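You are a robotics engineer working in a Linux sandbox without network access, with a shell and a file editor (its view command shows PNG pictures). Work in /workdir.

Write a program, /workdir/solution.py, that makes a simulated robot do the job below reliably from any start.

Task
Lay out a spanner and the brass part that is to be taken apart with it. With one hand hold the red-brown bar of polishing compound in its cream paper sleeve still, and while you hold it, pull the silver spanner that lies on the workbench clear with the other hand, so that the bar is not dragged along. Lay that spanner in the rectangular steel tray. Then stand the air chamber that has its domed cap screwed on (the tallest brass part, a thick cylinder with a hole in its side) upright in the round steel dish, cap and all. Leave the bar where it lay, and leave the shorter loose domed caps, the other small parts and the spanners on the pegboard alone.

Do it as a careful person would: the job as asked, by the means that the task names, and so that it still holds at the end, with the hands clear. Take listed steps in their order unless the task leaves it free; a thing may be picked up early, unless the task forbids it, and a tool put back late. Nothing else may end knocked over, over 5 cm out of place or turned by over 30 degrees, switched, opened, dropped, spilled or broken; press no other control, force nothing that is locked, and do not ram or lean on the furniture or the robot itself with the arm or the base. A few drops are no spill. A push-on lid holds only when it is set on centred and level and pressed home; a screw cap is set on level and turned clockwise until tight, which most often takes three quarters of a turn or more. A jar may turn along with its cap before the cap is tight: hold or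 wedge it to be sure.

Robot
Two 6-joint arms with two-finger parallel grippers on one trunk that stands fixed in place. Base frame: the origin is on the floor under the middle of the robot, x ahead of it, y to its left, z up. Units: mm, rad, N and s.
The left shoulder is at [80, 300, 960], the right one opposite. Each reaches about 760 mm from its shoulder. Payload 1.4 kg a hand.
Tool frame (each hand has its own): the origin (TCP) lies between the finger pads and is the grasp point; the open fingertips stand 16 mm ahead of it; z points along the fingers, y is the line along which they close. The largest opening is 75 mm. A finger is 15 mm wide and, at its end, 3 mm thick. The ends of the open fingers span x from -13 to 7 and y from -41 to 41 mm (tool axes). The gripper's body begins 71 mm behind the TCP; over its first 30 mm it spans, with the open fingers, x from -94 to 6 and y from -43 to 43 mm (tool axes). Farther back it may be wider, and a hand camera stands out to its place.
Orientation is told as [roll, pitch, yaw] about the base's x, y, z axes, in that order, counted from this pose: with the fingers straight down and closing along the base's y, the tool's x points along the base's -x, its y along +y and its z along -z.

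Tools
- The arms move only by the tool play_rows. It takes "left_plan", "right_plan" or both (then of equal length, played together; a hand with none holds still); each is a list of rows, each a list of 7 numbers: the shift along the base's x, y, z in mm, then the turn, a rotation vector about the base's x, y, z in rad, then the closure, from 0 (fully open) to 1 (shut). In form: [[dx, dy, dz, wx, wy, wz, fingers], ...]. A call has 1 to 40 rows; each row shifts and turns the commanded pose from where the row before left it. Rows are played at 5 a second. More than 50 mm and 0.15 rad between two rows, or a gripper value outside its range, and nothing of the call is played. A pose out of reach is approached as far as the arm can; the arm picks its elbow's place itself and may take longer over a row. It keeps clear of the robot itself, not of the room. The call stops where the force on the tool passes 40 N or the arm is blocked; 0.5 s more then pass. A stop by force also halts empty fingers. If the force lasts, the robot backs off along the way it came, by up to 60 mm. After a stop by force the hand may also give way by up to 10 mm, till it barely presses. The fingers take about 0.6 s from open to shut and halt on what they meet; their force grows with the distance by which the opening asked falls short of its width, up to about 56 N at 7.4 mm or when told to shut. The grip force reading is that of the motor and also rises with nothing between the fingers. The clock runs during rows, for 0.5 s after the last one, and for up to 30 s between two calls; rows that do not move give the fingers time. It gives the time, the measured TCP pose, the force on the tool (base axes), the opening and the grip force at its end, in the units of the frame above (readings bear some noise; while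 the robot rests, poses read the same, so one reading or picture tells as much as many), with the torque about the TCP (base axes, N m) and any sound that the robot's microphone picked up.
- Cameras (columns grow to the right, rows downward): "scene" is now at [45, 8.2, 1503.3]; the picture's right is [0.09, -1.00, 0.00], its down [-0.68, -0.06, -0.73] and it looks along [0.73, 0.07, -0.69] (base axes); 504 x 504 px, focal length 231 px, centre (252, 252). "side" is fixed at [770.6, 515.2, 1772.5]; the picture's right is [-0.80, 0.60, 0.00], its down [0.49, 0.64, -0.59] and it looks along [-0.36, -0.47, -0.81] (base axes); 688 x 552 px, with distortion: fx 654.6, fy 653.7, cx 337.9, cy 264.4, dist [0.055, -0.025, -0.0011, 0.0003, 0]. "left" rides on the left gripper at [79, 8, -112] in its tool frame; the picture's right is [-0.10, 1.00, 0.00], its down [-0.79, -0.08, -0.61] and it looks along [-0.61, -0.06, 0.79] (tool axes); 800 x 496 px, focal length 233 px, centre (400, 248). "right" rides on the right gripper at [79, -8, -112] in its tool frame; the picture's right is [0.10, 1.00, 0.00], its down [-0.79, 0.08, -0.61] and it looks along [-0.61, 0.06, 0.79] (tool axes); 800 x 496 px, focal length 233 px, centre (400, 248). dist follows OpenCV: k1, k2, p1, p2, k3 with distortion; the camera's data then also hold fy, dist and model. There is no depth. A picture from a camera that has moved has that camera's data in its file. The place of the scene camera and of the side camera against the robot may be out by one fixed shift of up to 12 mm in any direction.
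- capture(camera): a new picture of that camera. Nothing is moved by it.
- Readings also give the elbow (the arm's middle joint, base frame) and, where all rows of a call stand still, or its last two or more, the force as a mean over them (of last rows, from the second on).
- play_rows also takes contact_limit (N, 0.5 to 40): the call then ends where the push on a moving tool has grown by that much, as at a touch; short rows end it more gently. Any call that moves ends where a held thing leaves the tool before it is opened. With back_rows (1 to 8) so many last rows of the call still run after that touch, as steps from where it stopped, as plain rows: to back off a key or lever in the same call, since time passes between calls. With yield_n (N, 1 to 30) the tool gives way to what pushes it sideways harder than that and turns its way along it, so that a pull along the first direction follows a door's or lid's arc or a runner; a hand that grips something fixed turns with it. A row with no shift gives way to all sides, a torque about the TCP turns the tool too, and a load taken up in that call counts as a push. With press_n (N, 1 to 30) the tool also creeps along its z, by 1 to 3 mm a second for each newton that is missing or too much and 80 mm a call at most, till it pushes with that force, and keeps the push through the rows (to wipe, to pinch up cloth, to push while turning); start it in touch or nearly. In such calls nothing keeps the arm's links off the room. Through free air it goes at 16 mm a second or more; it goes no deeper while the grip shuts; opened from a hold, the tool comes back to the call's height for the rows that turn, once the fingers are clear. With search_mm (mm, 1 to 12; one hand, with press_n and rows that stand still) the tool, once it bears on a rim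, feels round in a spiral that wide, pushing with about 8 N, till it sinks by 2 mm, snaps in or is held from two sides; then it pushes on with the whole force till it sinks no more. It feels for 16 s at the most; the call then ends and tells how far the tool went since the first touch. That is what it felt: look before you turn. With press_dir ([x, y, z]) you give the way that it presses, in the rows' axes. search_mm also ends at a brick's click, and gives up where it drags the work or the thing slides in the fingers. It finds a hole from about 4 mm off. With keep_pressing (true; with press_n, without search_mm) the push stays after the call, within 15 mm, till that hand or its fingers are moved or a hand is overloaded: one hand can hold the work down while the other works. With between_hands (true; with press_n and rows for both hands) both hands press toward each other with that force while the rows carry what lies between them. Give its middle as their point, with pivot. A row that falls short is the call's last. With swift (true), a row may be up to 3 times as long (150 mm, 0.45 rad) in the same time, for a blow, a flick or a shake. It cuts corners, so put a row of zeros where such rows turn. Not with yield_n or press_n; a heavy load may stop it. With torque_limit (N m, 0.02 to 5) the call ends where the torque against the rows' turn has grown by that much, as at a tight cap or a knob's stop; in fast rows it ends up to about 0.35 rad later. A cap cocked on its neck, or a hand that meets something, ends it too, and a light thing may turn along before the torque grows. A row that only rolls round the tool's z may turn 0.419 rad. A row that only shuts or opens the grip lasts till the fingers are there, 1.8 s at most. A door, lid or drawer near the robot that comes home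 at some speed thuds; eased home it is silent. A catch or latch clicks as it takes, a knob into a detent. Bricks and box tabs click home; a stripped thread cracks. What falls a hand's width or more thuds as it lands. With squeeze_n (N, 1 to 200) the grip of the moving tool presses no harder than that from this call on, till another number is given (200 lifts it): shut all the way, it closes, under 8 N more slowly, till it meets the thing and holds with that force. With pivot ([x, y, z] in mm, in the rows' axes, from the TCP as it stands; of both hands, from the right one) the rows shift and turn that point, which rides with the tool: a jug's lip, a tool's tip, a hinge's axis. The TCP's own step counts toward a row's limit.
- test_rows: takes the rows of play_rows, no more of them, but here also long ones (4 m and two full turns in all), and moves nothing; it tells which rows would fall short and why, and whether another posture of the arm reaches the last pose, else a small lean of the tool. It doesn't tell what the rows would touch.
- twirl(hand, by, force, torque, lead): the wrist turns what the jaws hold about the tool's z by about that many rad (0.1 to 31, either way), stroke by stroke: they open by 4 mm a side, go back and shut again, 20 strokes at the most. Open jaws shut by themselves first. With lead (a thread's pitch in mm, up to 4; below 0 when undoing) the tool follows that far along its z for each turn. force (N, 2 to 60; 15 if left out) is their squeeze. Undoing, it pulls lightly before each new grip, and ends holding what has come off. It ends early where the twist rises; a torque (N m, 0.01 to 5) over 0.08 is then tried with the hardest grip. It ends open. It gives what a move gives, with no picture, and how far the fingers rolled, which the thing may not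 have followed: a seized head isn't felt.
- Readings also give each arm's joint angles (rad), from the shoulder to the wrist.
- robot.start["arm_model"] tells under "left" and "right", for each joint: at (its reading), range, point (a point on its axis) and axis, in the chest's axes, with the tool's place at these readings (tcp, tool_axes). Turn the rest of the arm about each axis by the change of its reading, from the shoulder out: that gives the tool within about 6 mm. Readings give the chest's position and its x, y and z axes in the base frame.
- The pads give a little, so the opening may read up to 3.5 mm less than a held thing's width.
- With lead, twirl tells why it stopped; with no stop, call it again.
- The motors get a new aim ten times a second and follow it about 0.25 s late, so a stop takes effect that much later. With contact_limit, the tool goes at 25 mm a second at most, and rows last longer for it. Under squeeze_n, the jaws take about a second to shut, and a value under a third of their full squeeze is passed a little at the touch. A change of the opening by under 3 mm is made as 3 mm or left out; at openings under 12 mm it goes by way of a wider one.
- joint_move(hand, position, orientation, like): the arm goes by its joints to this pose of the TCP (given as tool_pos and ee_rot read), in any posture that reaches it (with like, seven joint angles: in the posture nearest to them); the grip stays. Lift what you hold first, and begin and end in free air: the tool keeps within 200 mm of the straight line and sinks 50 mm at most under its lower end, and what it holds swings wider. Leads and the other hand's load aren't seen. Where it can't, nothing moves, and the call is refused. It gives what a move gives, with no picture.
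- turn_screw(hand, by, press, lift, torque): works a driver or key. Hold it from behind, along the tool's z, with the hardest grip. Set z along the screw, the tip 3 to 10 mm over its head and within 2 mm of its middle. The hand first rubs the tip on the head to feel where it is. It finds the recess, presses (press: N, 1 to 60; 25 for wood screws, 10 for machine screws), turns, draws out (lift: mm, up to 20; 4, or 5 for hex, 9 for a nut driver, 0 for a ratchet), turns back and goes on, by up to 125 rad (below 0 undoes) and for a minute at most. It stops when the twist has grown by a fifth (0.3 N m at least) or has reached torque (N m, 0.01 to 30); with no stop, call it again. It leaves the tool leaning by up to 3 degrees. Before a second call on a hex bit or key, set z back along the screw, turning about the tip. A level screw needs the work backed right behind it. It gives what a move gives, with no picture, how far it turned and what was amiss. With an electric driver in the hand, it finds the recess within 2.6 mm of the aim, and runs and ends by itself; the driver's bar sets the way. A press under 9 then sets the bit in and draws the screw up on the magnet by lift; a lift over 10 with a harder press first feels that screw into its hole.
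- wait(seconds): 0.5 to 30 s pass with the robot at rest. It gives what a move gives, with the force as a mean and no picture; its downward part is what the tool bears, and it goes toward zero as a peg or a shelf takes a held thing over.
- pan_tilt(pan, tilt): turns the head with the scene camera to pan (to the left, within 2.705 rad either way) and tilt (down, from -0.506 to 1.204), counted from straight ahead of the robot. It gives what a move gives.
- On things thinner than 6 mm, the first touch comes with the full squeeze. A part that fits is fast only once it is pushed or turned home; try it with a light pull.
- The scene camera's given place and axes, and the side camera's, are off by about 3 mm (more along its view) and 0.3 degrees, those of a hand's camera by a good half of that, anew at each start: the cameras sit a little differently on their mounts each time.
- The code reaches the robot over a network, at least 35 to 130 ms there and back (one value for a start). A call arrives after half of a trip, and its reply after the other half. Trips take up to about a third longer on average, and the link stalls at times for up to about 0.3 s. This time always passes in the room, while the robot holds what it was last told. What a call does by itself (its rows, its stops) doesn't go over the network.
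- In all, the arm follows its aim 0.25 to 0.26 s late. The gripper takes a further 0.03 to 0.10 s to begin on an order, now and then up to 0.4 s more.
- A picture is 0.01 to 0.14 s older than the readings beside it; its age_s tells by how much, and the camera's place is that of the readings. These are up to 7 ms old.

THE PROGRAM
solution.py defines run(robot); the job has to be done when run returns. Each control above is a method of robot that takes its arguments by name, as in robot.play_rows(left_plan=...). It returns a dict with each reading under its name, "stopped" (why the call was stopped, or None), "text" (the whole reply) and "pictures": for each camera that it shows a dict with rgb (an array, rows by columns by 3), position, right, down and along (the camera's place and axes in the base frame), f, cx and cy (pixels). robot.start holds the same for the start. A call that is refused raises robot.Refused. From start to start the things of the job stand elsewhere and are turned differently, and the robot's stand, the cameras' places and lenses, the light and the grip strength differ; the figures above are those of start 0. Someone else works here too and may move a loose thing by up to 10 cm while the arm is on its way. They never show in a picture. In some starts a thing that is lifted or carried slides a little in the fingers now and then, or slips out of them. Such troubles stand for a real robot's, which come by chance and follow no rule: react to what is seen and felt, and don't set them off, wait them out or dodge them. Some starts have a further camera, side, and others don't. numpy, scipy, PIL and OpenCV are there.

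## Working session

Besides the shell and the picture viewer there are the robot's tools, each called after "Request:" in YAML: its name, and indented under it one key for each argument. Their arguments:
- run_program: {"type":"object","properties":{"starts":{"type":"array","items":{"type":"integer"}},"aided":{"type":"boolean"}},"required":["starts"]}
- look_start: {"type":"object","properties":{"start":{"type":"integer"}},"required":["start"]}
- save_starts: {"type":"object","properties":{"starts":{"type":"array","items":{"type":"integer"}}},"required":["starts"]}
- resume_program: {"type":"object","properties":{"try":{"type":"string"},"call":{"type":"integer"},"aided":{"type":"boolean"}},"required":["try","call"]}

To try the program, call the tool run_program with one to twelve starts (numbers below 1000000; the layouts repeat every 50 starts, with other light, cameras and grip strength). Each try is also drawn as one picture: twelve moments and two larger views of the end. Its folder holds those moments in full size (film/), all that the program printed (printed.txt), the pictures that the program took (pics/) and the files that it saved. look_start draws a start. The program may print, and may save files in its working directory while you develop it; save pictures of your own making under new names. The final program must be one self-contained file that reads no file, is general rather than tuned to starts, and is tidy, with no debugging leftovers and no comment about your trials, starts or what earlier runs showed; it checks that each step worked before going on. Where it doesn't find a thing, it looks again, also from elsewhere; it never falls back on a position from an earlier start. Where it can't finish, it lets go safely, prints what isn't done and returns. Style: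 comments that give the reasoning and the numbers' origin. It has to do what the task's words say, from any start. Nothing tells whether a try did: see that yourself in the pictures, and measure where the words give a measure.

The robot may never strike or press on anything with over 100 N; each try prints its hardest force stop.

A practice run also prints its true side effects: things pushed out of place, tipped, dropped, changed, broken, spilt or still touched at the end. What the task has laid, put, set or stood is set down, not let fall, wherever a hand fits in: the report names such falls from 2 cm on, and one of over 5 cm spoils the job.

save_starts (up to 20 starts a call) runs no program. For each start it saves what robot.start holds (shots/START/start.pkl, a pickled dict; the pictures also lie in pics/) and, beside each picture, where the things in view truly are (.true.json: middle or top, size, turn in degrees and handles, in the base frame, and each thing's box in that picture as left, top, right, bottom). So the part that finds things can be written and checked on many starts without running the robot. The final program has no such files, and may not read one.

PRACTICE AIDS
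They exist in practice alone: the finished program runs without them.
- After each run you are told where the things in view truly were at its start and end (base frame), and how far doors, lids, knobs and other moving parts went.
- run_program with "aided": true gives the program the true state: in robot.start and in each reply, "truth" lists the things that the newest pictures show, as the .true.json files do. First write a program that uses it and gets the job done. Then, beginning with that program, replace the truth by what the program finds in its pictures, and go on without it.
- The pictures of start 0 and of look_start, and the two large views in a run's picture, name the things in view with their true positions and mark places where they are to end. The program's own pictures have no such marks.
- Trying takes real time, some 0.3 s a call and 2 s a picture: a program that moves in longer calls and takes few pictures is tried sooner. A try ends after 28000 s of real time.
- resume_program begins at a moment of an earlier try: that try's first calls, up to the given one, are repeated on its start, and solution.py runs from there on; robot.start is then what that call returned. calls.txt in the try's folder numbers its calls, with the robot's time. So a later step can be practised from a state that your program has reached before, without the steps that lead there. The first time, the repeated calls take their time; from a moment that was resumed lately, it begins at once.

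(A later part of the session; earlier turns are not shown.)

```bash
cd /workdir/dev; export OMP_NUM_THREADS=1 OPENBLAS_NUM_THREADS=1; timeout 550 python t_rest2.py chamber 01 02 03 > /tmp/ch.txt 2>&1; wc -l /tmp/ch.txt; grep -E 'NO|SETBACK|Error' /tmp/ch.txt; tail -5 /tmp/ch.txt
```

```text
50 /tmp/ch.txt
026_start250 209 sh0.80 sc0.41 [ 1. -1. -2.] sw-0 r-0.0 0.3 ok z915 t0 | [-0.  2.  0.] e0.44 
026_start260 146 sh0.78 sc0.42 [ 1.  0. -4.] sw-3 r4.1 5.3 ok z915 t0 | [-0. -2.  0.] e0.44 
030_start203 147 sh0.78 sc0.44 [-0. -1.  0.] sw-1 r-0.4 0.4 ok z915 t1 | [7. 4. 0.] e0.51 
/034_start34 155 sh0.76 sc0.40 [ 0.  0. -0.] sw-1 r-0.4 0.1 ok z915 t1 | [1. 5. 0.] e0.51 
/034_start38 105 sh0.83 sc0.40 [-0.  0. -0.] sw-1 r1.2 1.8 ok z915 t1 | [-1. -1.  0.] e0.48 
```

```bash
cd /workdir; cat src/a_head.py src/b_view.py
```

```text
"""Lay the spanner in the tray while the bar is held, then stand the air chamber in the dish.

Units are mm, rad and N. Places are told in the bench map: the base frame as the head camera
sees it. The hands' readings are several degrees off, so each hand picture is matched to the
mottling of the bench top in that map, which tells where the hand truly is.
"""
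from collections import namedtuple
from contextlib import suppress
from copy import copy
from itertools import product

import cv2
import numpy as np
from scipy.interpolate import interp1d
from scipy.spatial import cKDTree
from scipy.spatial.distance import cdist
from scipy.spatial.transform import Rotation

BENCH = 880.0                       # height of the bench top; the fingers confirm it by touch
EX, EY, UP = np.eye(3)
HANDS = {"left": 1, "right": -1}    # the side of the base's y that each shoulder is on


class Setback(Exception):
    """A step did not work out, and is worth another try."""


class NoRoom(Setback):
    """No grip or no way is free."""


class Crowded(Setback):
    """The robot has held one arm back from the other."""


class GiveUp(Exception):
    """The job cannot be taken further."""


# ---------------------------------------------------------------- poses
# A pose is a 4 x 4 matrix. All helpers also take stacks of them.

def unit(v):
    return v / np.maximum(np.linalg.norm(v, axis=-1, keepdims=True), 1e-9)


def dot(a, b):
    return (a * b).sum(-1)


def pose(shift=(0, 0, 0), axes=np.eye(3)):
    shift = np.asarray(shift, float)
    out = np.zeros(np.broadcast_shapes(shift.shape[:-1], axes.shape[:-2]) + (4, 4))
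    out[..., :3, :3], out[..., :3, 3], out[..., 3, 3] = axes, shift, 1
    return out


def turn(vector):
    vector = np.asarray(vector, float)
    matrices = Rotation.from_rotvec(vector.reshape(-1, 3)).as_matrix()
    return matrices.reshape(vector.shape[:-1] + (3, 3))


def about(axis, angle):
    return turn(np.multiply.outer(angle, axis))


def place(T):
    return T[..., :3, 3]


def axes(T):
    return T[..., :3, :3]


def apply(T, points):
    return points @ np.swapaxes(axes(T), -1, -2) + place(T)[..., None, :]


def moved(T, shift=(0, 0, 0), spin=(0, 0, 0)):
    """T shifted, and turned about its own origin, in the outer frame's axes."""
    return pose(place(T) + shift, turn(spin) @ axes(T))


def step_to(A, B):
    """The shift and the rotation vector that take A to B, as six numbers."""
    spin = Rotation.from_matrix(axes(B) @ np.swapaxes(axes(A), -1, -2)).as_rotvec()
    return np.concatenate([place(B) - place(A), spin], -1)


def apart(A, B):
    step = step_to(A, B)
    return np.linalg.norm(step[..., :3], axis=-1), np.linalg.norm(step[..., 3:], axis=-1)


def between(A, B, shares):
    steps = np.multiply.outer(shares, step_to(A, B))
    return moved(A, steps[..., :3], steps[..., 3:])


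def in_parts(rows, size):
    """Long stacks are worked off in parts, to spare memory."""
    return np.array_split(rows, len(rows) // size + 1)


def combinations(*values):
    return [v.ravel() for v in np.meshgrid(*values, indexing="ij")]


# ---------------------------------------------------------------- pictures

CORNERS = 0.8 * np.column_stack(combinations(*[(-1, 1)] * 3))   # stand in for a unit sphere


def blur(image, sigma):
    return cv2.GaussianBlur(image, (0, 0), sigma)


def sample(image, uv):
    """Image values at any array of (column, row); zero outside the image."""
    flat = np.asarray(uv, np.float32).reshape(-1, 2)
    # cv2.remap takes no more than 32767 rows or columns, hence the folding.
    folded = np.pad(flat, ((0, -len(flat) % 1024), (0, 0))).reshape(-1, 1024, 2)
    values = cv2.remap(image, folded, None, cv2.INTER_LINEAR).reshape((-1,) + image.shape[2:])
    return values[:len(flat)].reshape(uv.shape[:-1] + image.shape[2:])


def disc(radius):
    return cv2.getStructuringElement(cv2.MORPH_ELLIPSE, (2 * radius + 1,) * 2)


class View:
    """One picture with its camera's pose. Log colours make all cues free of the exposure."""

    def __init__(self, picture):
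        self.log = np.log(picture["rgb"].astype(np.float32) + 8)
        red, green, blue = np.moveaxis(blur(self.log, 0.6), 2, 0)
        self.colour = np.dstack([(red + green + blue) / 3, red - green, green - blue])
        self.ground = None          # the bare bench's colour in each cell of the bench map
        self.camera = pose(picture["position"], Rotation.from_matrix(np.column_stack(
            [picture["right"], picture["down"], picture["along"]])).as_matrix())
        self.focal = picture["f"]
        self.centre = np.array([picture["cx"], picture["cy"]]) - 0.5
        self.free = np.pad(np.ones(np.subtract(self.log.shape[:2], 4), np.float32), 2)
        self.fields = {}
        self.changed = None         # per pixel, from 0 to 1, against an earlier picture

    def compare_with(self, earlier):
        """Grain and moving shadows change a pixel by under 0.08, and a thing by 0.2 or more.
        What is hidden in the earlier view counts as changed."""
        change = blur(self.log - earlier.log, 0.8)
        change = cv2.dilate(abs(change - np.median(change, (0, 1))).mean(2), disc(1))
        change = np.clip(change / 0.12 - 0.67, 1 - earlier.free, 1)
        self.changed = np.where(self.free, change, np.float32(0.7))

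    def project(self, points):
        local = (points - place(self.camera)) @ axes(self.camera)
        return local[..., :2] * self.focal / np.maximum(local[..., 2:], 1e-3) + self.centre

    def share_shown(self, points):
        return sample(self.free, self.project(points)).mean()

    def hide(self, spheres):
        """Leave out of all judging what the convex hull of these spheres covers."""
        points = (spheres[:, None, :3] + spheres[:, None, 3:] * CORNERS).reshape(-1, 3)
        ahead = points[(points - place(self.camera)) @ self.camera[:3, 2] > 10]
        if len(ahead):
            hull = cv2.convexHull(np.clip(self.project(ahead), -5000, 5000).astype(np.int32))
            cv2.polylines(cv2.fillConvexPoly(self.free, hull, 0), [hull], True, 0, 5)
            self.fields = {}

    def edges(self, sigma):
        """Per pixel: the edge direction at twice its angle, and whether the pixel is of use.

        Doubling the angle drops the edge's sign, as steel may be lighter or darker than its
        ground. The strength levels off softly, so that glints don't outvote faint outlines.
        """
        sigma = round(2 * sigma) / 2
        if sigma not in self.fields:
            dy, dx = np.gradient(blur(self.log, 0.8), axis=(0, 1))
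            xx, xy, yy = [(a * b).mean(2) for a, b in ((dx, dx), (dx, dy), (dy, dy))]
            tensor = np.dstack([xx - yy, 2 * xy, xx + yy]) * self.free[..., None]
            grain = max(np.median(xx + yy), 0.006 ** 2)
            if sigma:
                tensor = blur(tensor, sigma)
            power = tensor[..., 2:] + 1e-9
            strength = np.sqrt(power) / (np.sqrt(power) + 3 * np.sqrt(grain))
            self.fields[sigma] = np.dstack([tensor[..., :2] / power * strength, self.free])
        return self.fields[sigma]


class BenchMap:
    """The bench top as the head camera saw it, laid out flat."""

    CELL = 2.0                          # finer than the head camera's 3 mm a pixel
    CORNER = np.array([260.0, -760.0])  # the map covers all that the arms can reach
    ROWS, COLUMNS = 760, 350

    def __init__(self, view):
        x, y = np.meshgrid(np.arange(self.COLUMNS) * self.CELL, np.arange(self.ROWS) * self.CELL)
        self.cells = np.dstack([x + self.CORNER[0], y + self.CORNER[1], 0 * x + BENCH])
        self.mottling, self.smooth = self.flatten(view)
        self.bare = self.bare_in(view)
        self.learn_ground(view)

    @classmethod
    def cell_of(cls, points):
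        return (points[..., :2] - cls.CORNER) / cls.CELL

    @classmethod
    def paint(cls, cells, points, value, margin, border=None):
        """Fill the points' hull, and draw a border that reaches margin mm to either side."""
        hull = cv2.convexHull(cls.cell_of(points).round().astype(np.int32))
        cv2.fillConvexPoly(cells, hull, value)
        cv2.polylines(cells, [hull], True, border or value, int(2 * margin / cls.CELL))

    def bare_in(self, view):
        """The cells in which a view shows the bare bench."""
        smooth = self.flatten(view)[1] > 0
        # Most of what is smooth 450 to 700 mm ahead is bench; its hue tells the rest of it.
        light, hue = np.split(sample(blur(view.colour, 1), view.project(self.cells)), [1], 2)
        ahead = smooth & (abs(self.cells[..., 0] - 575) < 125)
        if not ahead.any():
            return ahead
        alike = smooth & (abs(hue - np.median(hue[ahead], 0)) < (0.09, 0.2)).all(2)
        # The floors of tray and dish are smooth too. They outshine the bench round them by 0.3
        # or more, where its own sheen reaches 0.2, or else they are islands of under 20000 mm2.
        total, weight = [blur(np.float32(a * alike), 150 / self.CELL) for a in (light[..., 0], 1)]
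        alike &= light[..., 0] < total / (weight + 1e-6) + 0.27
        _, labels, stats, _ = cv2.connectedComponentsWithStats(alike.astype(np.uint8))
        return alike & (stats[labels, cv2.CC_STAT_AREA] * self.CELL ** 2 > 25000)

    def clutter(self, views, known):
        """Points 8 mm apart that fill whatever else may stand on the bench.

        A line of sight that ends on bare bench has passed through air, and nothing stands over
        air. The known things, given as points, count as air, and so does all before the bench.
        """
        bare = [np.float32(self.bare_in(view)) for view in views]
        behind_edge = np.maximum.accumulate(cv2.dilate(bare[0], np.ones((151, 1))), 1)
        in_sight = sample(views[0].free, views[0].project(self.cells))
        standing = cv2.erode(np.uint8(behind_edge * in_sight), disc(6))
        for points in known:
            self.paint(standing, points, 0, 16)
        standing, found = standing[::4, ::4], []
        for height in range(0, 200, 8):
            level = self.cells[::4, ::4] + height * UP
            for view, mask in zip(views, bare):
                eye = place(view.camera)
                landing = eye + (level - eye) * (eye[2] - BENCH) / max(eye[2] - BENCH - height, 1)
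                standing = standing * (sample(mask, self.cell_of(landing)) < 0.5)
            # Stains and shadows come out as slivers or up to 16 mm high, and are not counted.
            standing = cv2.morphologyEx(standing, cv2.MORPH_OPEN, np.ones((3, 3)))
            if height > 16:
                found.append(level[standing > 0])
        return np.concatenate(found)

    def learn_ground(self, view):
        """Sheen and shade change the bench's colour from place to place and view to view."""
        uv = view.project(self.cells)
        weight = (self.bare * (sample(view.free, uv) > 0.99)).astype(np.float32)[..., None]
        colour = sample(view.colour, uv) * weight
        overall = colour.sum((0, 1)) / (weight.sum() + 1e-6)
        colour, weight = blur(colour, 35 / self.CELL), blur(weight, 35 / self.CELL)[..., None]
        view.ground = (colour + 0.01 * overall) / (weight + 0.01)

    def flatten(self, view):
        """The mottling that a view shows in each cell, and the cells where it shows it."""
        uv = view.project(self.cells)
        offset = self.cells - place(view.camera)
        depth = offset @ view.camera[:3, 2]
        pixel_length = depth / view.focal * np.linalg.norm(offset, axis=2) / -offset[..., 2]
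        grey = view.log.mean(2)
        # Near a hand camera a cell spans several pixels, which must be averaged first.
        grey = np.where(depth < 0.6 * self.CELL * view.focal,
                        sample(blur(grey, 1.6), uv), sample(blur(grey, 0.6), uv))
        # Mottles are about 15 mm across and change by under 3 % a mm; things have steeper edges.
        seen = (sample(view.free, uv) > 0.99) & (pixel_length < 9)
        steep = np.hypot(*np.gradient(blur(grey, 1))) > 0.03 * self.CELL
        smooth = cv2.erode((seen & ~steep).astype(np.uint8), disc(2))
        smooth = cv2.morphologyEx(smooth, cv2.MORPH_OPEN, disc(3)).astype(np.float32)

        def mean(values, mm):
            return blur(values * smooth, mm / self.CELL) / (blur(smooth, mm / self.CELL) + 1e-4)

        # A band pass removes grain and lighting; damping by its local power tames shadows.
        band = mean(grey, 2.5) - mean(grey, 12)
        power = mean(band ** 2, 15)
        usual = np.median(power[smooth > 0]) if smooth.any() else 1.0
        return (2 * band * np.sqrt(usual) / (power + usual) * smooth).astype(np.float32), smooth

    def register(self, view, tcp, guess=None):
        """Put a hand's view where its mottling matches the map's.

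        Returns the correction (shift, and turn about the TCP) and the correlation reached.
        Without a guess, all turns up to 9 degrees are tried.
        """
        as_read = view.camera
        lever = place(as_read) - tcp

        def camera(fix):
            return pose(tcp + fix[:3] + turn(fix[3:]) @ lever, turn(fix[3:]) @ axes(as_read))

        def rays(fix, count):
            view.camera = camera(fix)
            values, smooth = self.flatten(view)
            chosen = np.flatnonzero(smooth)
            chosen = chosen[::len(chosen) // count + 1]
            offsets = self.cells.reshape(-1, 3)[chosen] - place(view.camera)
            return offsets @ turn(fix[3:]), values.ravel()[chosen]

        def landing(fix, directions):
            spin = turn(fix[3:])
            eye, down = tcp + fix[:3] + spin @ lever, directions @ spin.T
            return self.cell_of(eye + down * (BENCH - eye[2]) / np.minimum(down[:, 2:], -1e-3))

        def refine(fix, directions, values, layers):
            # Gauss-Newton, tied weakly to the start so that a narrow view cannot wander off.
            start, tie = fix, 10 / np.array([6, 6, 6, 0.04, 0.04, 0.04]) ** 2
            nudges = np.diag([0.1, 0.1, 0.1, 1e-4, 1e-4, 1e-4])
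            for _ in range(12):
                cells = landing(fix, directions)
                found = sample(layers, cells)
                mapped, slope, weight = found[:, 0], found[:, 1:3], found[:, 3]
                match = weight @ (values * mapped) / np.sqrt(
                    (weight @ values ** 2 + 20) * (weight @ mapped ** 2 + 20))
                miss = values - match * mapped
                jacobian = np.array([dot(landing(fix + n, directions) - cells, slope) / n.sum()
                                     for n in nudges])
                weighted = jacobian * weight / (1 + miss ** 2)
                fix = fix + np.linalg.solve(weighted @ jacobian.T * max(match, 0.3) + np.diag(tie),
                                            weighted @ miss - tie * (fix - start))
            return fix, match

        def layers_of(mottling):
            return np.dstack([mottling, *np.gradient(mottling)[::-1],
                              cv2.erode(self.smooth, disc(1))])

        coarse = layers_of(blur(self.mottling, 1.5))
        directions, values = rays(np.zeros(6) if guess is None else guess, 3000)
        if len(values) < 300:
            return guess, 0.0
        starts = [guess]
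        if guess is None:
            spins = np.radians(np.transpose(combinations(*[np.arange(-9, 9.1, 1.5)] * 3)))
            tries = np.pad(spins[np.linalg.norm(spins, axis=1) < np.radians(9.1)], ((0, 0), (3, 0)))
            fits = [values @ sample(coarse, landing(t, directions))[:, 0] for t in tries]
            starts = tries[np.argsort(fits)[-30:]]
        fix = max((refine(s, directions, values, coarse) for s in starts), key=lambda r: r[1])[0]
        fix, match = refine(fix, *rays(fix, 20000), layers_of(self.mottling))
        view.camera = camera(fix)
        self.learn_ground(view)
        return fix, match
```

```bash
cd /workdir; cat src/c_shapes.py src/d_arm.py
```

```text
# ---------------------------------------------------------------- the things' shapes
# Sizes were measured in close-up pictures. Each thing's frame has its origin under its middle,
# on the surface that it rests on, and x along its length.

def line(start, end, spacing):
    count = max(2, int(np.linalg.norm(np.subtract(end, start)) / spacing) + 1)
    return np.linspace(start, end, count)


def arc(x, y, radius, start, end, z, spacing):
    count = max(3, int(np.radians(abs(end - start)) * radius / spacing) + 1)
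    angle = np.radians(np.linspace(start, end, count))
    return np.column_stack([x + radius * np.cos(angle), y + radius * np.sin(angle), 0 * angle + z])


def rectangle(half_x, half_y, corner, z, spacing):
    """A rectangle with round corners, counter-clockwise."""
    bends = [arc(sx * (half_x - corner), sy * (half_y - corner), corner, a, a + 90, z, spacing)
             for sx, sy, a in ((1, 1, 0), (-1, 1, 90), (-1, -1, 180), (1, -1, 270))]
    sides = [line(bends[i - 1][-1], bends[i][0], spacing)[:-1] for i in range(4)]
    return np.concatenate([part for pair in zip(sides, bends) for part in pair])


def lattice(xs, ys, zs):
    return np.column_stack(combinations(xs, ys, zs)).astype(float)


# Colours as ranges of (brightness, red over green, green over blue), in natural logs, less
# those of the bare bench nearby. They span what the head and hand cameras show of each.
GROUND = ((-0.6, -0.05, -0.2), (0.15, 0.05, 0.1))
CREAM = ((0.35, -0.08, -0.15), (1.4, 0.1, 0.15))
RED_BROWN = ((-0.6, 0.15, -0.1), (0.5, 0.8, 0.25))
STEEL = ((0.25, -0.15, -0.3), (1.6, 0.1, 0.03))
DULL_STEEL = ((-0.2, -0.15, -0.45), (1.4, 0.1, -0.03))
BRASS = ((-1.1, 0.08, 0.1), (0.0, 0.4, 0.55))
PALE_BRASS = ((0.1, 0.02, -0.08), (1.1, 0.2, 0.2))      # when it lies and mirrors the ceiling
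COLOUR_SLACK = np.array([0.15, 0.05, 0.08])


class Shape:
    """What a thing looks like, and the room that it takes.

    edges    polylines that show in a picture
    feet     polylines at the foot of a wall, which show only to an eye on their right
    patches  pairs of points and the colour to be seen there
    solid    points that fill the thing, for keeping clear of it
    period   the turn about z after which it looks the same; 0 for a round thing
    """

    def __init__(self, edges, patches, solid, period, feet=()):
        lines = list(edges) + list(feet)
        self.points = np.concatenate([(c[1:] + c[:-1]) / 2 for c in lines])
        self.tangents = unit(np.concatenate([np.diff(c, axis=0) for c in lines]))
        self.is_foot = np.arange(len(self.points)) >= sum(len(c) - 1 for c in edges)
        self.patches, self.solid, self.period = patches, solid, period
        self.middle = (solid.min(0) + solid.max(0)) / 2
        self.lengthwise = EX if period else UP
        self.relief = None

    def underside(self, T):
        """How high the thing's lowest point is above the bench."""
        return (T[..., 2, :3] @ self.solid.T).min(-1) + T[..., 2, 3] - BENCH

    def yaw_range(self, T):
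        """A round thing that has fallen over is no longer the same all round."""
        return self.period or 2 * np.pi * (T[2, 2] < 0.9)

    def varied(self, T, steps):
        """Poses from rows of a shift in x and y and a turn about the thing's middle."""
        middles = moved(T @ pose(self.middle), steps * (1, 1, 0), steps * UP)
        if self.relief is not None:
            middles = self.settled(middles)
        return middles @ pose(-self.middle)

    def dropped_on(self, relief):
        """The same shape, whose varied poses come to rest on a bench map of heights."""
        shape = copy(self)
        shape.relief = relief
        return shape

    def settled(self, middles):
        """One picture barely tells height from distance, so the height is reckoned instead: the
        thing sinks and tips lengthwise until its middle is as low as the relief allows. Only what
        is under its centre line and short of its very ends can bear it; it would slide off else."""
        axis = axes(middles) @ self.lengthwise
        heading = unit(axis * (1, 1, 0)) * (axis[:, 2:] < 0.99)
        hinge = np.cross(heading, UP)
        level = moved(middles, 0, -hinge * np.arcsin(np.clip(axis[:, 2:], -1, 1)))
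        body = (self.solid - self.middle) @ axes(level[0]).T
        length, depth = 0.96 * (body @ heading[0]).max(), -body[:, 2].min()
        along = np.linspace(-length, length, int(length / 1.5) + 1)
        keel = place(middles)[:, None] + along[:, None] * heading[:, None]
        profile = BENCH + sample(self.relief, BenchMap.cell_of(keel))
        leans = np.arange(-40, 41) * 0.02
        heights = np.array([(profile - along * np.tan(lean) + depth / np.cos(lean))[
            :, abs(along - depth * np.sin(lean)) <= max(length * np.cos(lean), depth)].max(1)
            for lean in leans])
        return moved(level, np.outer(heights.min(0) - place(level)[:, 2], UP),
                     hinge * leans[heights.argmin(0), None])

    def facing(self, poses, eye):
        """The poses in which the edges and patches are drawn for this eye."""
        return poses

    def contour(self, poses, eye, every):
        """Points on the edges at these poses, their directions, and which of them show."""
        turned = np.swapaxes(axes(poses), -1, -2)
        points, tangents = apply(poses, self.points[::every]), self.tangents[::every] @ turned
        outward = np.cross(self.tangents[::every], UP) @ turned
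        return points, tangents, ~self.is_foot[::every] | (dot(outward, eye - points) > 0)


class TurnedShape(Shape):
    """A domed part turned about its z. It is drawn for an eye on its -x side and follows the
    eye round; the dome's outline also tips to stay square to the line of sight."""

    def __init__(self, edges, patches, solid, dome_height, dome_radius):
        self.dome_centre = dome_height * UP
        dome = arc(0, 0, dome_radius, -90, 90, 0, 1.2)[:, ::-1] + self.dome_centre
        super().__init__(edges + [dome], patches, solid, 0)
        self.on_dome = np.arange(len(self.points)) > len(self.points) - len(dome)

    def facing(self, poses, eye):
        axis = poses[:, :3, 2]
        side = unit(np.cross(axis, place(poses) - eye))
        return pose(place(poses), np.stack([np.cross(side, axis), side, axis], 2))

    def contour(self, poses, eye, every):
        poses = self.facing(poses, eye)
        points, tangents, shown = super().contour(poses, eye, every)
        centre = apply(poses, self.dome_centre[None])
        sight, side = unit(centre[:, 0] - eye), poses[:, :3, 1]
        tipped = np.stack([sight, side, np.cross(sight, side)], 1)
        dome = self.on_dome[::every]
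        points[:, dome] = centre + (self.points[::every][dome] - self.dome_centre) @ tipped
        tangents[:, dome] = self.tangents[::every][dome] @ tipped
        return points, tangents, shown


def spanner_shape():
    # 174 long: a ring of 21 x 9 at -x, a shaft 12.5 wide whose middle is 3.8 above the bench,
    # and a head of 30 x 6.5 whose 13 jaw is set at 15 degrees.
    x = np.arange(-66, 62, 2.5)
    half_width = np.interp(x, (-66, -45, 25, 48, 61), (6.4, 5.9, 6.4, 7.1, 9))
    shaft = [np.column_stack([x, s * half_width, 0 * x + 3.8]) for s in (1, -1)]
    ring = [arc(-76.5, 0, 10.5, 0, 360, 8, 2), arc(-76.5, 0, 7.2, 0, 360, 9, 2)]
    ring_feet = [arc(-76.5, 0, 10.5, 45, 315, 0.3, 2), arc(-76.5, 0, 7.2, 360, 0, 0.3, 2)]
    head = pose((74.5, 0, 0), about(UP, np.radians(15)))
    jaws = [apply(head, line(start, (-1.9, s * 6.6, 6.5), 2))
            for s in (1, -1) for start in ((-5.3, 0, 6.5), (12, s * 6.6, 6.5))]
    cheeks, cheek_feet = [[apply(head, arc(0, 0, 15, *span, z, 2))
                           for span in ((33, 135), (-135, -33))] for z in (5.5, 0.3)]
    edges = shaft + ring + jaws + cheeks
    along = np.linspace(-55, 55, 8)
    patches = [(lattice(along, [0], [5]), STEEL), (lattice(along, [-19, 19], [2]), GROUND)]
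    feet = ring_feet + cheek_feet
    return Shape(edges, patches, np.concatenate(edges + feet)[::2], 2 * np.pi, feet)


def bar_shape():
    # 120 x 36 x 26; the sleeve ends 36 short of the +x end.
    return Shape([rectangle(60, 18, 1.5, 25.5, 3), line((24, -18, 26), (24, 18, 26), 3)],
                 [(lattice([-52, -30, -8, 15], [-11, 0, 11], [26]), CREAM),
                  (lattice([33, 50], [-9, 0, 9], [26]), RED_BROWN)],
                 lattice(np.linspace(-60, 60, 21), np.linspace(-18, 18, 7), [2, 10, 18, 26]),
                 2 * np.pi, feet=[rectangle(60, 18, 1.5, 0.5, 6)])


def tray_shape():
    # 170 x 115 x 22 over the rim, with a floor of 156 x 101.
    return Shape([rectangle(84.5, 57, 13, 21.5, 4)],
                 [(lattice([-50, -17, 17, 50], [-25, 0, 25], [12]), STEEL)],
                 np.concatenate([rectangle(84, 56.5, 13, z, 4) for z in (2, 12, 22)]), np.pi,
                 feet=[rectangle(78, 50.5, 6, 4.5, 4)[::-1]])


def dish_shape():
    # 150 across and 42 high, with a floor 125 across.
    return Shape([arc(0, 0, 74.5, 0, 360, 41.5, 4)],
                 [(lattice([-35, 0, 35], [-35, 0, 35], [42]), DULL_STEEL),
                  (arc(0, 0, 95, 0, 360, 30, 40), GROUND)],
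                 np.concatenate([arc(0, 0, 74, 0, 360, z, 4) for z in (2, 16, 29, 42)]), 0,
                 feet=[arc(0, 0, 62.5, 360, 0, 14, 4)])


def chamber_shape(colour):
    # A body of 30 x 42 with a flange at its foot, and on it a cap 25 across with a knurled band;
    # 87 high in all.
    flanks = [line((0, s * r, z0), (0, s * r, z1), 2.5) for s in (1, -1)
              for r, z0, z1 in ((14.6, 2, 42), (12.5, 42, 74))]
    bands = [arc(0, 0, r, 100, 260, z, 3)
             for r, z in ((15, 0.5), (15, 3.5), (14.2, 42), (13.8, 49.5), (13.8, 52.5))]
    solid = np.concatenate([arc(0, 0, 15 if z < 80 else 7, 0, 360, z, 6)
                            for z in np.linspace(0, 87, 12)])
    patches = [(lattice([0], [-6, 6], [0, 12, 24, 36]), colour),
               (lattice([0], [-5, 5], [48, 58, 68]), colour),
               (lattice([0], [-26, 26], [0, 15, 30, 45]), GROUND)]
    return TurnedShape(flanks + bands, patches, solid, 74.5, 13)


SHAPES = {"bar": bar_shape(), "tray": tray_shape(), "dish": dish_shape(),
          "spanner": spanner_shape(), "chamber": chamber_shape(BRASS)}
FALLEN = chamber_shape(PALE_BRASS)


def shape_at(name, T):
    return FALLEN if name == "chamber" and T[2, 2] < 0.9 else SHAPES[name]


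# ---------------------------------------------------------------- finding things

# edges   how well the picture's edges fit the pose       score   the same times the colours' fit
Sighting = namedtuple("Sighting", "pose edges score")


def likeness(shape, views, poses, slack):
    """How well the views' edges follow the shape's at each pose: 0 by chance, near 1 at best.

    Edges count up to about slack mm away. What no view shows counts as chance.
    """
    every = max(1, int(slack))
    total, shown, full = np.zeros(len(poses)), np.zeros(len(poses)), np.ones(len(poses))
    for view in views:
        eye = place(view.camera)
        distance = np.linalg.norm(place(poses).mean(0) - eye)
        field = view.edges(0.4 * slack * view.focal / distance)
        for first in range(0, len(poses), 4000):
            part = slice(first, first + 4000)
            points, tangents, facing = shape.contour(poses[part], eye, every)
            uv = view.project(points)
            du, dv = np.moveaxis(view.project(points + tangents) - uv, -1, 0)
            found = sample(field, uv)
            agree = (found[..., 0] * (dv * dv - du * du) - found[..., 1] * 2 * du * dv)
            total[part] += dot(agree / (du * du + dv * dv + 1e-9), facing)
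            shown[part] += dot(found[..., 2], facing)
            full[part] = facing.sum(1)
    return total / np.maximum(shown, 0.6 * full * len(views))


def patch_fit(view, poses, points, colours):
    """How many of the points show a colour in the given range, and how many are in view."""
    uv = view.project(apply(poses, points))
    ground = sample(view.ground, BenchMap.cell_of(place(poses)))
    colour = sample(view.colour, uv) - ground[:, None]
    excess = (colour - np.clip(colour, *colours)) / COLOUR_SLACK
    free = sample(view.free, uv)
    return dot(np.exp(-np.minimum(dot(excess, excess), 20)), free), free.sum(1)


def colour_fit(shape, views, poses):
    """From 0 to 1: how well the shape's patches have their colours at each pose."""
    # A thing that is off the bench is in the tray or the dish, and has no bare bench beside it.
    on_bench = shape.underside(poses) < 2
    fit, count = 1.0, 0
    for patch in shape.patches:
        right, shown = np.sum([patch_fit(view, shape.facing(poses, place(view.camera)), *patch)
                               for view in views], 0)
        counts = on_bench | (patch[1] is not GROUND)
        fit, count = fit * (right / (shown + 1e-3)) ** counts, count + counts
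    return fit ** (1 / count)


def newness(shape, views, poses):
    """From 0 to 1: how far the picture has changed at each pose. Where it hasn't, a dropped thing
    can't have come to lie, however much a rim or a row of brass parts may look like it."""
    points, share = apply(poses, shape.solid[::len(shape.solid) // 25]), np.ones(len(poses))
    for view in views:
        if view.changed is not None and shape.relief is not None:
            share *= sample(view.changed, view.project(points)).mean(1)
    # Against the tray's steel, only some 60 % of the spanner make a change.
    return np.minimum(share / (0.6 if shape.patches[0][1] is STEEL else 1), 1) ** 2


def climb(merit, best, moves, slacks):
    """Pattern search for the row of numbers with the highest merit(rows, slack)."""
    pattern = np.transpose(combinations(*[(0, -1, 1)] * len(moves))) @ moves
    for slack in slacks:
        for _ in range(8):
            tries = best + pattern * slack * 0.7
            choice = merit(tries, slack).argmax()
            best = tries[choice]
            if choice == 0:
                break
    return best


def polish(shape, views, start, doubt=0.0):
    """The pose near start at which the edges fit best, less that doubt for each mm away."""
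    def merit(steps, slack):
        return (likeness(shape, views, shape.varied(start, steps), slack)
                - doubt * np.linalg.norm(steps[:, :2], axis=1))

    # A turn of 1/60 rad moves a thing's outline by about 1 mm.
    moves = [EX, EY, UP / 60] if shape.yaw_range(start) else [EX, EY]
    best = shape.varied(start, climb(merit, np.zeros(3), moves, (4, 2, 1, 0.5, 0.25))[None])
    edges = likeness(shape, views, best, 0.25)[0]
    return Sighting(best[0], edges, edges * colour_fit(shape, views, best)[0])


def search(shape, views, about_there, reach):
    """Sightings of a thing that rests as in about_there, within reach of that in x and y.

    The first view proposes poses, by colours and then by edges; all views together judge them.
    """
    step, view = 5.0, views[0]
    x, y = combinations(*[np.arange(-r, r + 1, step) for r in reach])
    shifts = np.column_stack([x, y, 0 * x])
    # Where bare bench shows at the thing's middle, no turn of it needs trying.
    core = shape.middle + lattice([-3, 3], [-3, 3], [0])
    poses = shape.varied(about_there, shifts)
    bare, shown = patch_fit(view, poses, core, GROUND)
    shifts = shifts[(bare < 0.9 * shown) | (np.hypot(x, y) < 2 * step)]
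    # Turns of 0.13 rad move the ends of the longest things by no more than a step.
    yaws = np.arange(0, max(shape.yaw_range(about_there), 0.1), 0.13)
    poses = np.concatenate([shape.varied(about_there, shifts + yaw * UP) for yaw in yaws])
    tint = np.concatenate([colour_fit(shape, [view], part) * newness(shape, views, part)
                           for part in in_parts(poses, 5000)])
    shortlist = np.argsort(-tint)[:max(10000, np.sum(tint > 0.6))]
    poses = poses[shortlist]
    scores = likeness(shape, [view], poses, step) * tint[shortlist]
    middles = place(poses @ pose(shape.middle))
    # Either end may be the one in front: the ends differ only in small details.
    ends = np.outer([0, np.pi] if yaws[-1] > np.pi else [0], UP)
    found = []
    for _ in range(5):
        best = scores.argmax()
        scores[np.linalg.norm(middles - middles[best], axis=1) < 15] = -1
        found += [polish(shape, views, start) for start in shape.varied(poses[best], ends)]
    return [s._replace(score=s.score * newness(shape, views, s.pose[None])[0]) for s in found]
# ---------------------------------------------------------------- the arms

DOWN = np.diag([-1.0, 1.0, -1.0])   # the tool's axes with the fingers straight down
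WIDEST = 75.0                       # the fingers' opening


def leaning(yaw, pitch, tilt=0):
    """Tool axes, from degrees: the fingers point down, are pitched toward the heading yaw, and
    the line along which they close is tilted out of level."""
    angles = np.stack(np.broadcast_arrays(yaw, tilt, -np.asarray(pitch)), -1)
    return Rotation.from_euler("ZXY", angles, degrees=True).as_matrix() @ DOWN


def beads(start, end, count, radius):
    """A row of spheres as (x, y, z, radius)."""
    centres = np.moveaxis(np.linspace(start, end, count), 0, -2)
    return np.concatenate([centres, np.full(centres.shape[:-1] + (1,), radius)], -1)


def swollen(points, radius):
    return np.column_stack([points, np.full(len(points), radius)])


def carried(T, spheres):
    centres = apply(T, spheres[:, :3])
    return np.concatenate([centres, np.broadcast_to(spheres[:, 3:], centres.shape[:-1] + (1,))], -1)


def hand_parts(opening):
    """The two fingers, the gripper's body and the camera as spheres in the tool frame.

    A finger is a triangular plate that widens from x = -13..7 at its tip to -94..7 at its root.
    """
    rows = ((13, -10, 2, 3), (3, -19, 3, 4), (-8, -28, 3, 5), (-20, -39, 3, 6),
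            (-33, -62, 4, 9), (-48, -81, 4, 13))
    fingers = [np.concatenate([beads((back, s * (opening / 2 + r), z),
                                     (7 - r, s * (opening / 2 + r), z), count, r)
                               for z, back, count, r in rows]) for s in (1, -1)]
    body = [beads((-76, y, -78), (-12, y, -78), 3, 21) for y in (-28, 0, 28)]
    motor = beads((-44, 0, -105), (-44, 0, -170), 3, 34)
    bracket = beads((5, 0, -113), (60, 0, -113), 4, 11)
    camera = beads((88, -7, -113), (88, 7, -113), 2, 19)
    return fingers + [np.concatenate(body + [motor]), np.concatenate([bracket, camera])]


class Arm:
    """One arm: its geometry, how far its readings are off, and its plain moves."""

    # Lengths and joint ranges as in robot.start["arm_model"]. The angles are counted as turn of
    # the shoulder, lean of the upper arm, elbow, and the wrist's pitch, swing and roll.
    UPPER, FORE, CRANK, WRIST = 264.0, np.hypot(245, 60), np.arctan2(60, 245), 74.0
    WRIST_TO_TCP = np.array([44.0, 0, 166.2])
    # The elbow keeps a bend of 0.25 rad, which leaves 4 mm of reach to make up for its sag.
    LOWEST = np.array([-2.5, -1.536, CRANK + 0.25, -1.536, -1.536, -2.059])
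    HIGHEST = np.array([2.5, 2.059, 3.054, 1.536, 1.536, 2.059])

    def __init__(self, robot, hand):
        self.robot, self.hand, self.side = robot, hand, HANDS[hand]
        self.base = np.array([60, 300 * self.side, 960.0])
        self.shift, self.spin = np.zeros((2, 3))    # from the pose as read to the true one
        self.closure = 0.0
        self.load = None        # the name of what is carried
        self.first_seat = None  # its pose in the tool frame when it was gripped
        self.seat = None        # the same as last seen
        self.note(robot.start)

    def note(self, reply):
        lean = Rotation.from_euler("xyz", reply[self.hand + "_ee_rot"]).as_matrix()
        self.read = pose(reply[self.hand + "_tool_pos"], lean @ DOWN)
        self.opening = reply[self.hand + "_opening"]

    def heading(self, tcp):
        offset = place(tcp) - self.base
        return about(UP, np.arctan2(offset[..., 1], offset[..., 0]))

    def corrected(self, tcp, sign=1):
        """The true pose for one as read, or with sign -1 the other way round. The error in
        angle stays much the same when it is turned along with the shoulder."""
        return moved(tcp, sign * self.shift, self.heading(tcp) @ (sign * self.spin))

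    @property
    def tcp(self):
        return self.corrected(self.read)

    def is_truly_at(self, tcp):
        self.shift, spin = np.split(step_to(self.read, tcp), 2)
        self.spin = spin @ self.heading(self.read)

    def joints(self, tcp):
        """The joint angles for true poses. Out of reach, the elbow comes out straight."""
        read = self.corrected(tcp, -1)
        x, z = read[..., :3, 0], read[..., :3, 2]
        wrist = place(read) - axes(read) @ self.WRIST_TO_TCP - self.base
        yaw = np.arctan2(wrist[..., 1], wrist[..., 0])
        ahead = about(UP, yaw)[..., 0]
        swing = np.arcsin(np.clip(dot(z, np.cross(UP, ahead)), -1, 1))
        pitch = np.arctan2(dot(z, ahead), z[..., 2]) % (2 * np.pi)
        out = dot(wrist, ahead) - 20 - self.WRIST * np.sin(pitch)
        high = wrist[..., 2] - self.WRIST * np.cos(pitch)
        bend = np.arccos(np.clip((out ** 2 + high ** 2 - self.UPPER ** 2 - self.FORE ** 2)
                                 / (2 * self.UPPER * self.FORE), -1, 1))
        lean = np.arctan2(out, high) - np.arctan2(self.FORE * np.sin(bend),
                                                  self.UPPER + self.FORE * np.cos(bend))
        unrolled = np.cos(pitch)[..., None] * ahead - np.sin(pitch)[..., None] * UP
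        roll = np.arctan2(dot(np.cross(unrolled, x), z), dot(unrolled, x))
        elbow = bend + self.CRANK
        return np.stack([yaw, lean, elbow, pitch - lean - elbow, swing, roll], -1)

    def leeway(self, joints):
        """How far the nearest joint is from its limit."""
        return np.minimum(joints - self.LOWEST, self.HIGHEST - joints).min(-1)

    def posture(self, joints):
        """The true tool poses at these joint angles, and the links as rows of spheres."""
        yaw, lean, elbow, bow, swing, roll = np.moveaxis(joints, -1, 0)
        ahead, pitch = about(UP, yaw)[..., 0], lean + elbow + bow

        def ray(angle):
            return np.sin(angle)[..., None] * ahead + np.cos(angle)[..., None] * UP

        at_shoulder = self.base + 20 * ahead
        at_elbow = at_shoulder + self.UPPER * ray(lean)
        at_bow = at_elbow + self.FORE * ray(lean + elbow - self.CRANK)
        at_wrist = at_bow + self.WRIST * ray(pitch)
        z = np.cos(swing)[..., None] * ray(pitch) + np.sin(swing)[..., None] * np.cross(UP, ahead)
        unrolled = ray(pitch + np.pi / 2)
        x = np.cos(roll)[..., None] * unrolled + np.sin(roll)[..., None] * np.cross(z, unrolled)
        tool = np.stack([x, np.cross(z, x), z], -1)
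        # The links' radii include 8 mm for their places being known less well than the hand's.
        links = [beads(at_shoulder, at_elbow, 5, 48), beads(at_elbow, at_bow, 6, 45),
                 beads(at_wrist, at_wrist - 45 * unrolled, 2, 40)]
        return self.corrected(pose(at_wrist + tool @ self.WRIST_TO_TCP, tool)), links

    def spheres(self, joints, opening):
        tcp, links = self.posture(joints)
        return np.concatenate([carried(tcp, np.concatenate(hand_parts(opening)))] + links, -2)

    def play(self, steps, closures=None, **options):
        """Play rows of six numbers, with the present closure unless others are given."""
        closures = [self.closure] * len(steps) if closures is None else closures
        rows = np.column_stack([steps, closures]).tolist()
        for first in range(0, len(rows), 40):
            reply = self.robot.play_rows(**{self.hand + "_plan": rows[first:first + 40]}, **options)
            self.note(reply)
            if self.load and self.opening < GRIPS[self.load].widths[0] - 1:
                name, self.load = self.load, None
                raise Setback(f"the {name} has slipped out")
            if reply["stopped"]:
                raise Setback(reply["stopped"])
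            if "would meet the other arm" in reply["text"]:
                raise Crowded("the arms are in each other's way")

    def follow(self, path, pace, pause=0):
        """Follow true poses at up to pace mm a row. The rows start from the pose as read, so the
        lead that the command has over the soft joints is kept."""
        path = np.concatenate([self.read[None], self.corrected(path, -1)])
        shift, spin = apart(path[:-1], path[1:])
        progress = np.r_[0, np.cumsum(np.maximum(shift / pace, spin / min(0.13, pace / 200)))]
        path = path[np.searchsorted(progress, np.linspace(0, progress[-1], int(progress[-1]) + 2))]
        self.play(np.pad(step_to(path[:-1], path[1:]), ((0, pause), (0, 0))))

    def line_to(self, goal, pace=15):
        """A straight move, and a row's rest in which the joints creep to their place."""
        self.follow(between(self.tcp, goal, np.linspace(0, 1, 200)), pace, pause=1)

    def distance(self, goal, way):
        return dot(place(self.tcp) - place(goal), way)

    def withdraw(self, way, distance):
        """Move that far, or as far as the other arm allows. Friction swallows up to 30 mm when
        the arm turns back, so the rest is asked for again."""
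        start = self.tcp
        with suppress(Crowded):
            for _ in range(5):
                if self.distance(start, way) < distance - 6:
                    self.line_to(moved(start, distance * way), 12)

    def align(self, goal, way, tolerance):
        """Bring the hand onto the line that leads from the goal along way."""
        for _ in range(6):
            aim = moved(goal, self.distance(goal, way) * way)
            shift, spin = apart(self.tcp, aim)
            if shift < tolerance and spin < tolerance / 80:
                break
            self.line_to(between(self.tcp, aim, 0.8))

    def descend(self, goal, way, until):
        """Come down the line that leads from the goal along way, until that far before the goal
        or until something bears the hand. Returns the distance left.

        The force reading jumps with the joints' friction, so a touch is told by the hand falling
        behind its command instead; the arm gives by about 1 mm for 0.4 N. Friction swallows up
        to 30 mm at the outset, and after that up to half of a step.
        """
        left, behind, under_way = self.distance(goal, way), 0, False
        while left > until + 1.5 and behind < (30 if not under_way else 7 if left < 6 else 13):
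            step, before = min(np.clip(left / 2, 5, 20), left - until), self.tcp
            # Steering a hand that is held up would only wind up its joints.
            start = before if under_way and behind > 3 else moved(goal, left * way)
            self.line_to(moved(start, -step * way), 10)
            lag = step + 2 * self.distance(before, UP) / way[2]
            left, behind = self.distance(goal, way), max(behind + lag, 0) * (under_way or lag > 0)
            under_way |= lag <= 0
        return left

    def set_fingers(self, opening, squeeze=200):
        """The fingers go by 6 mm a row, so that they nudge a thing into line and don't knock it."""
        count = int(abs(opening - self.opening) / 6) + 1
        openings = np.r_[np.linspace(self.opening, opening, count + 1)[1:], [opening] * 3]
        closures = np.clip(1 - openings / WIDEST, 0, 1)
        self.closure = closures[-1]
        self.play(np.zeros((len(closures), 6)), closures, squeeze_n=squeeze)
```

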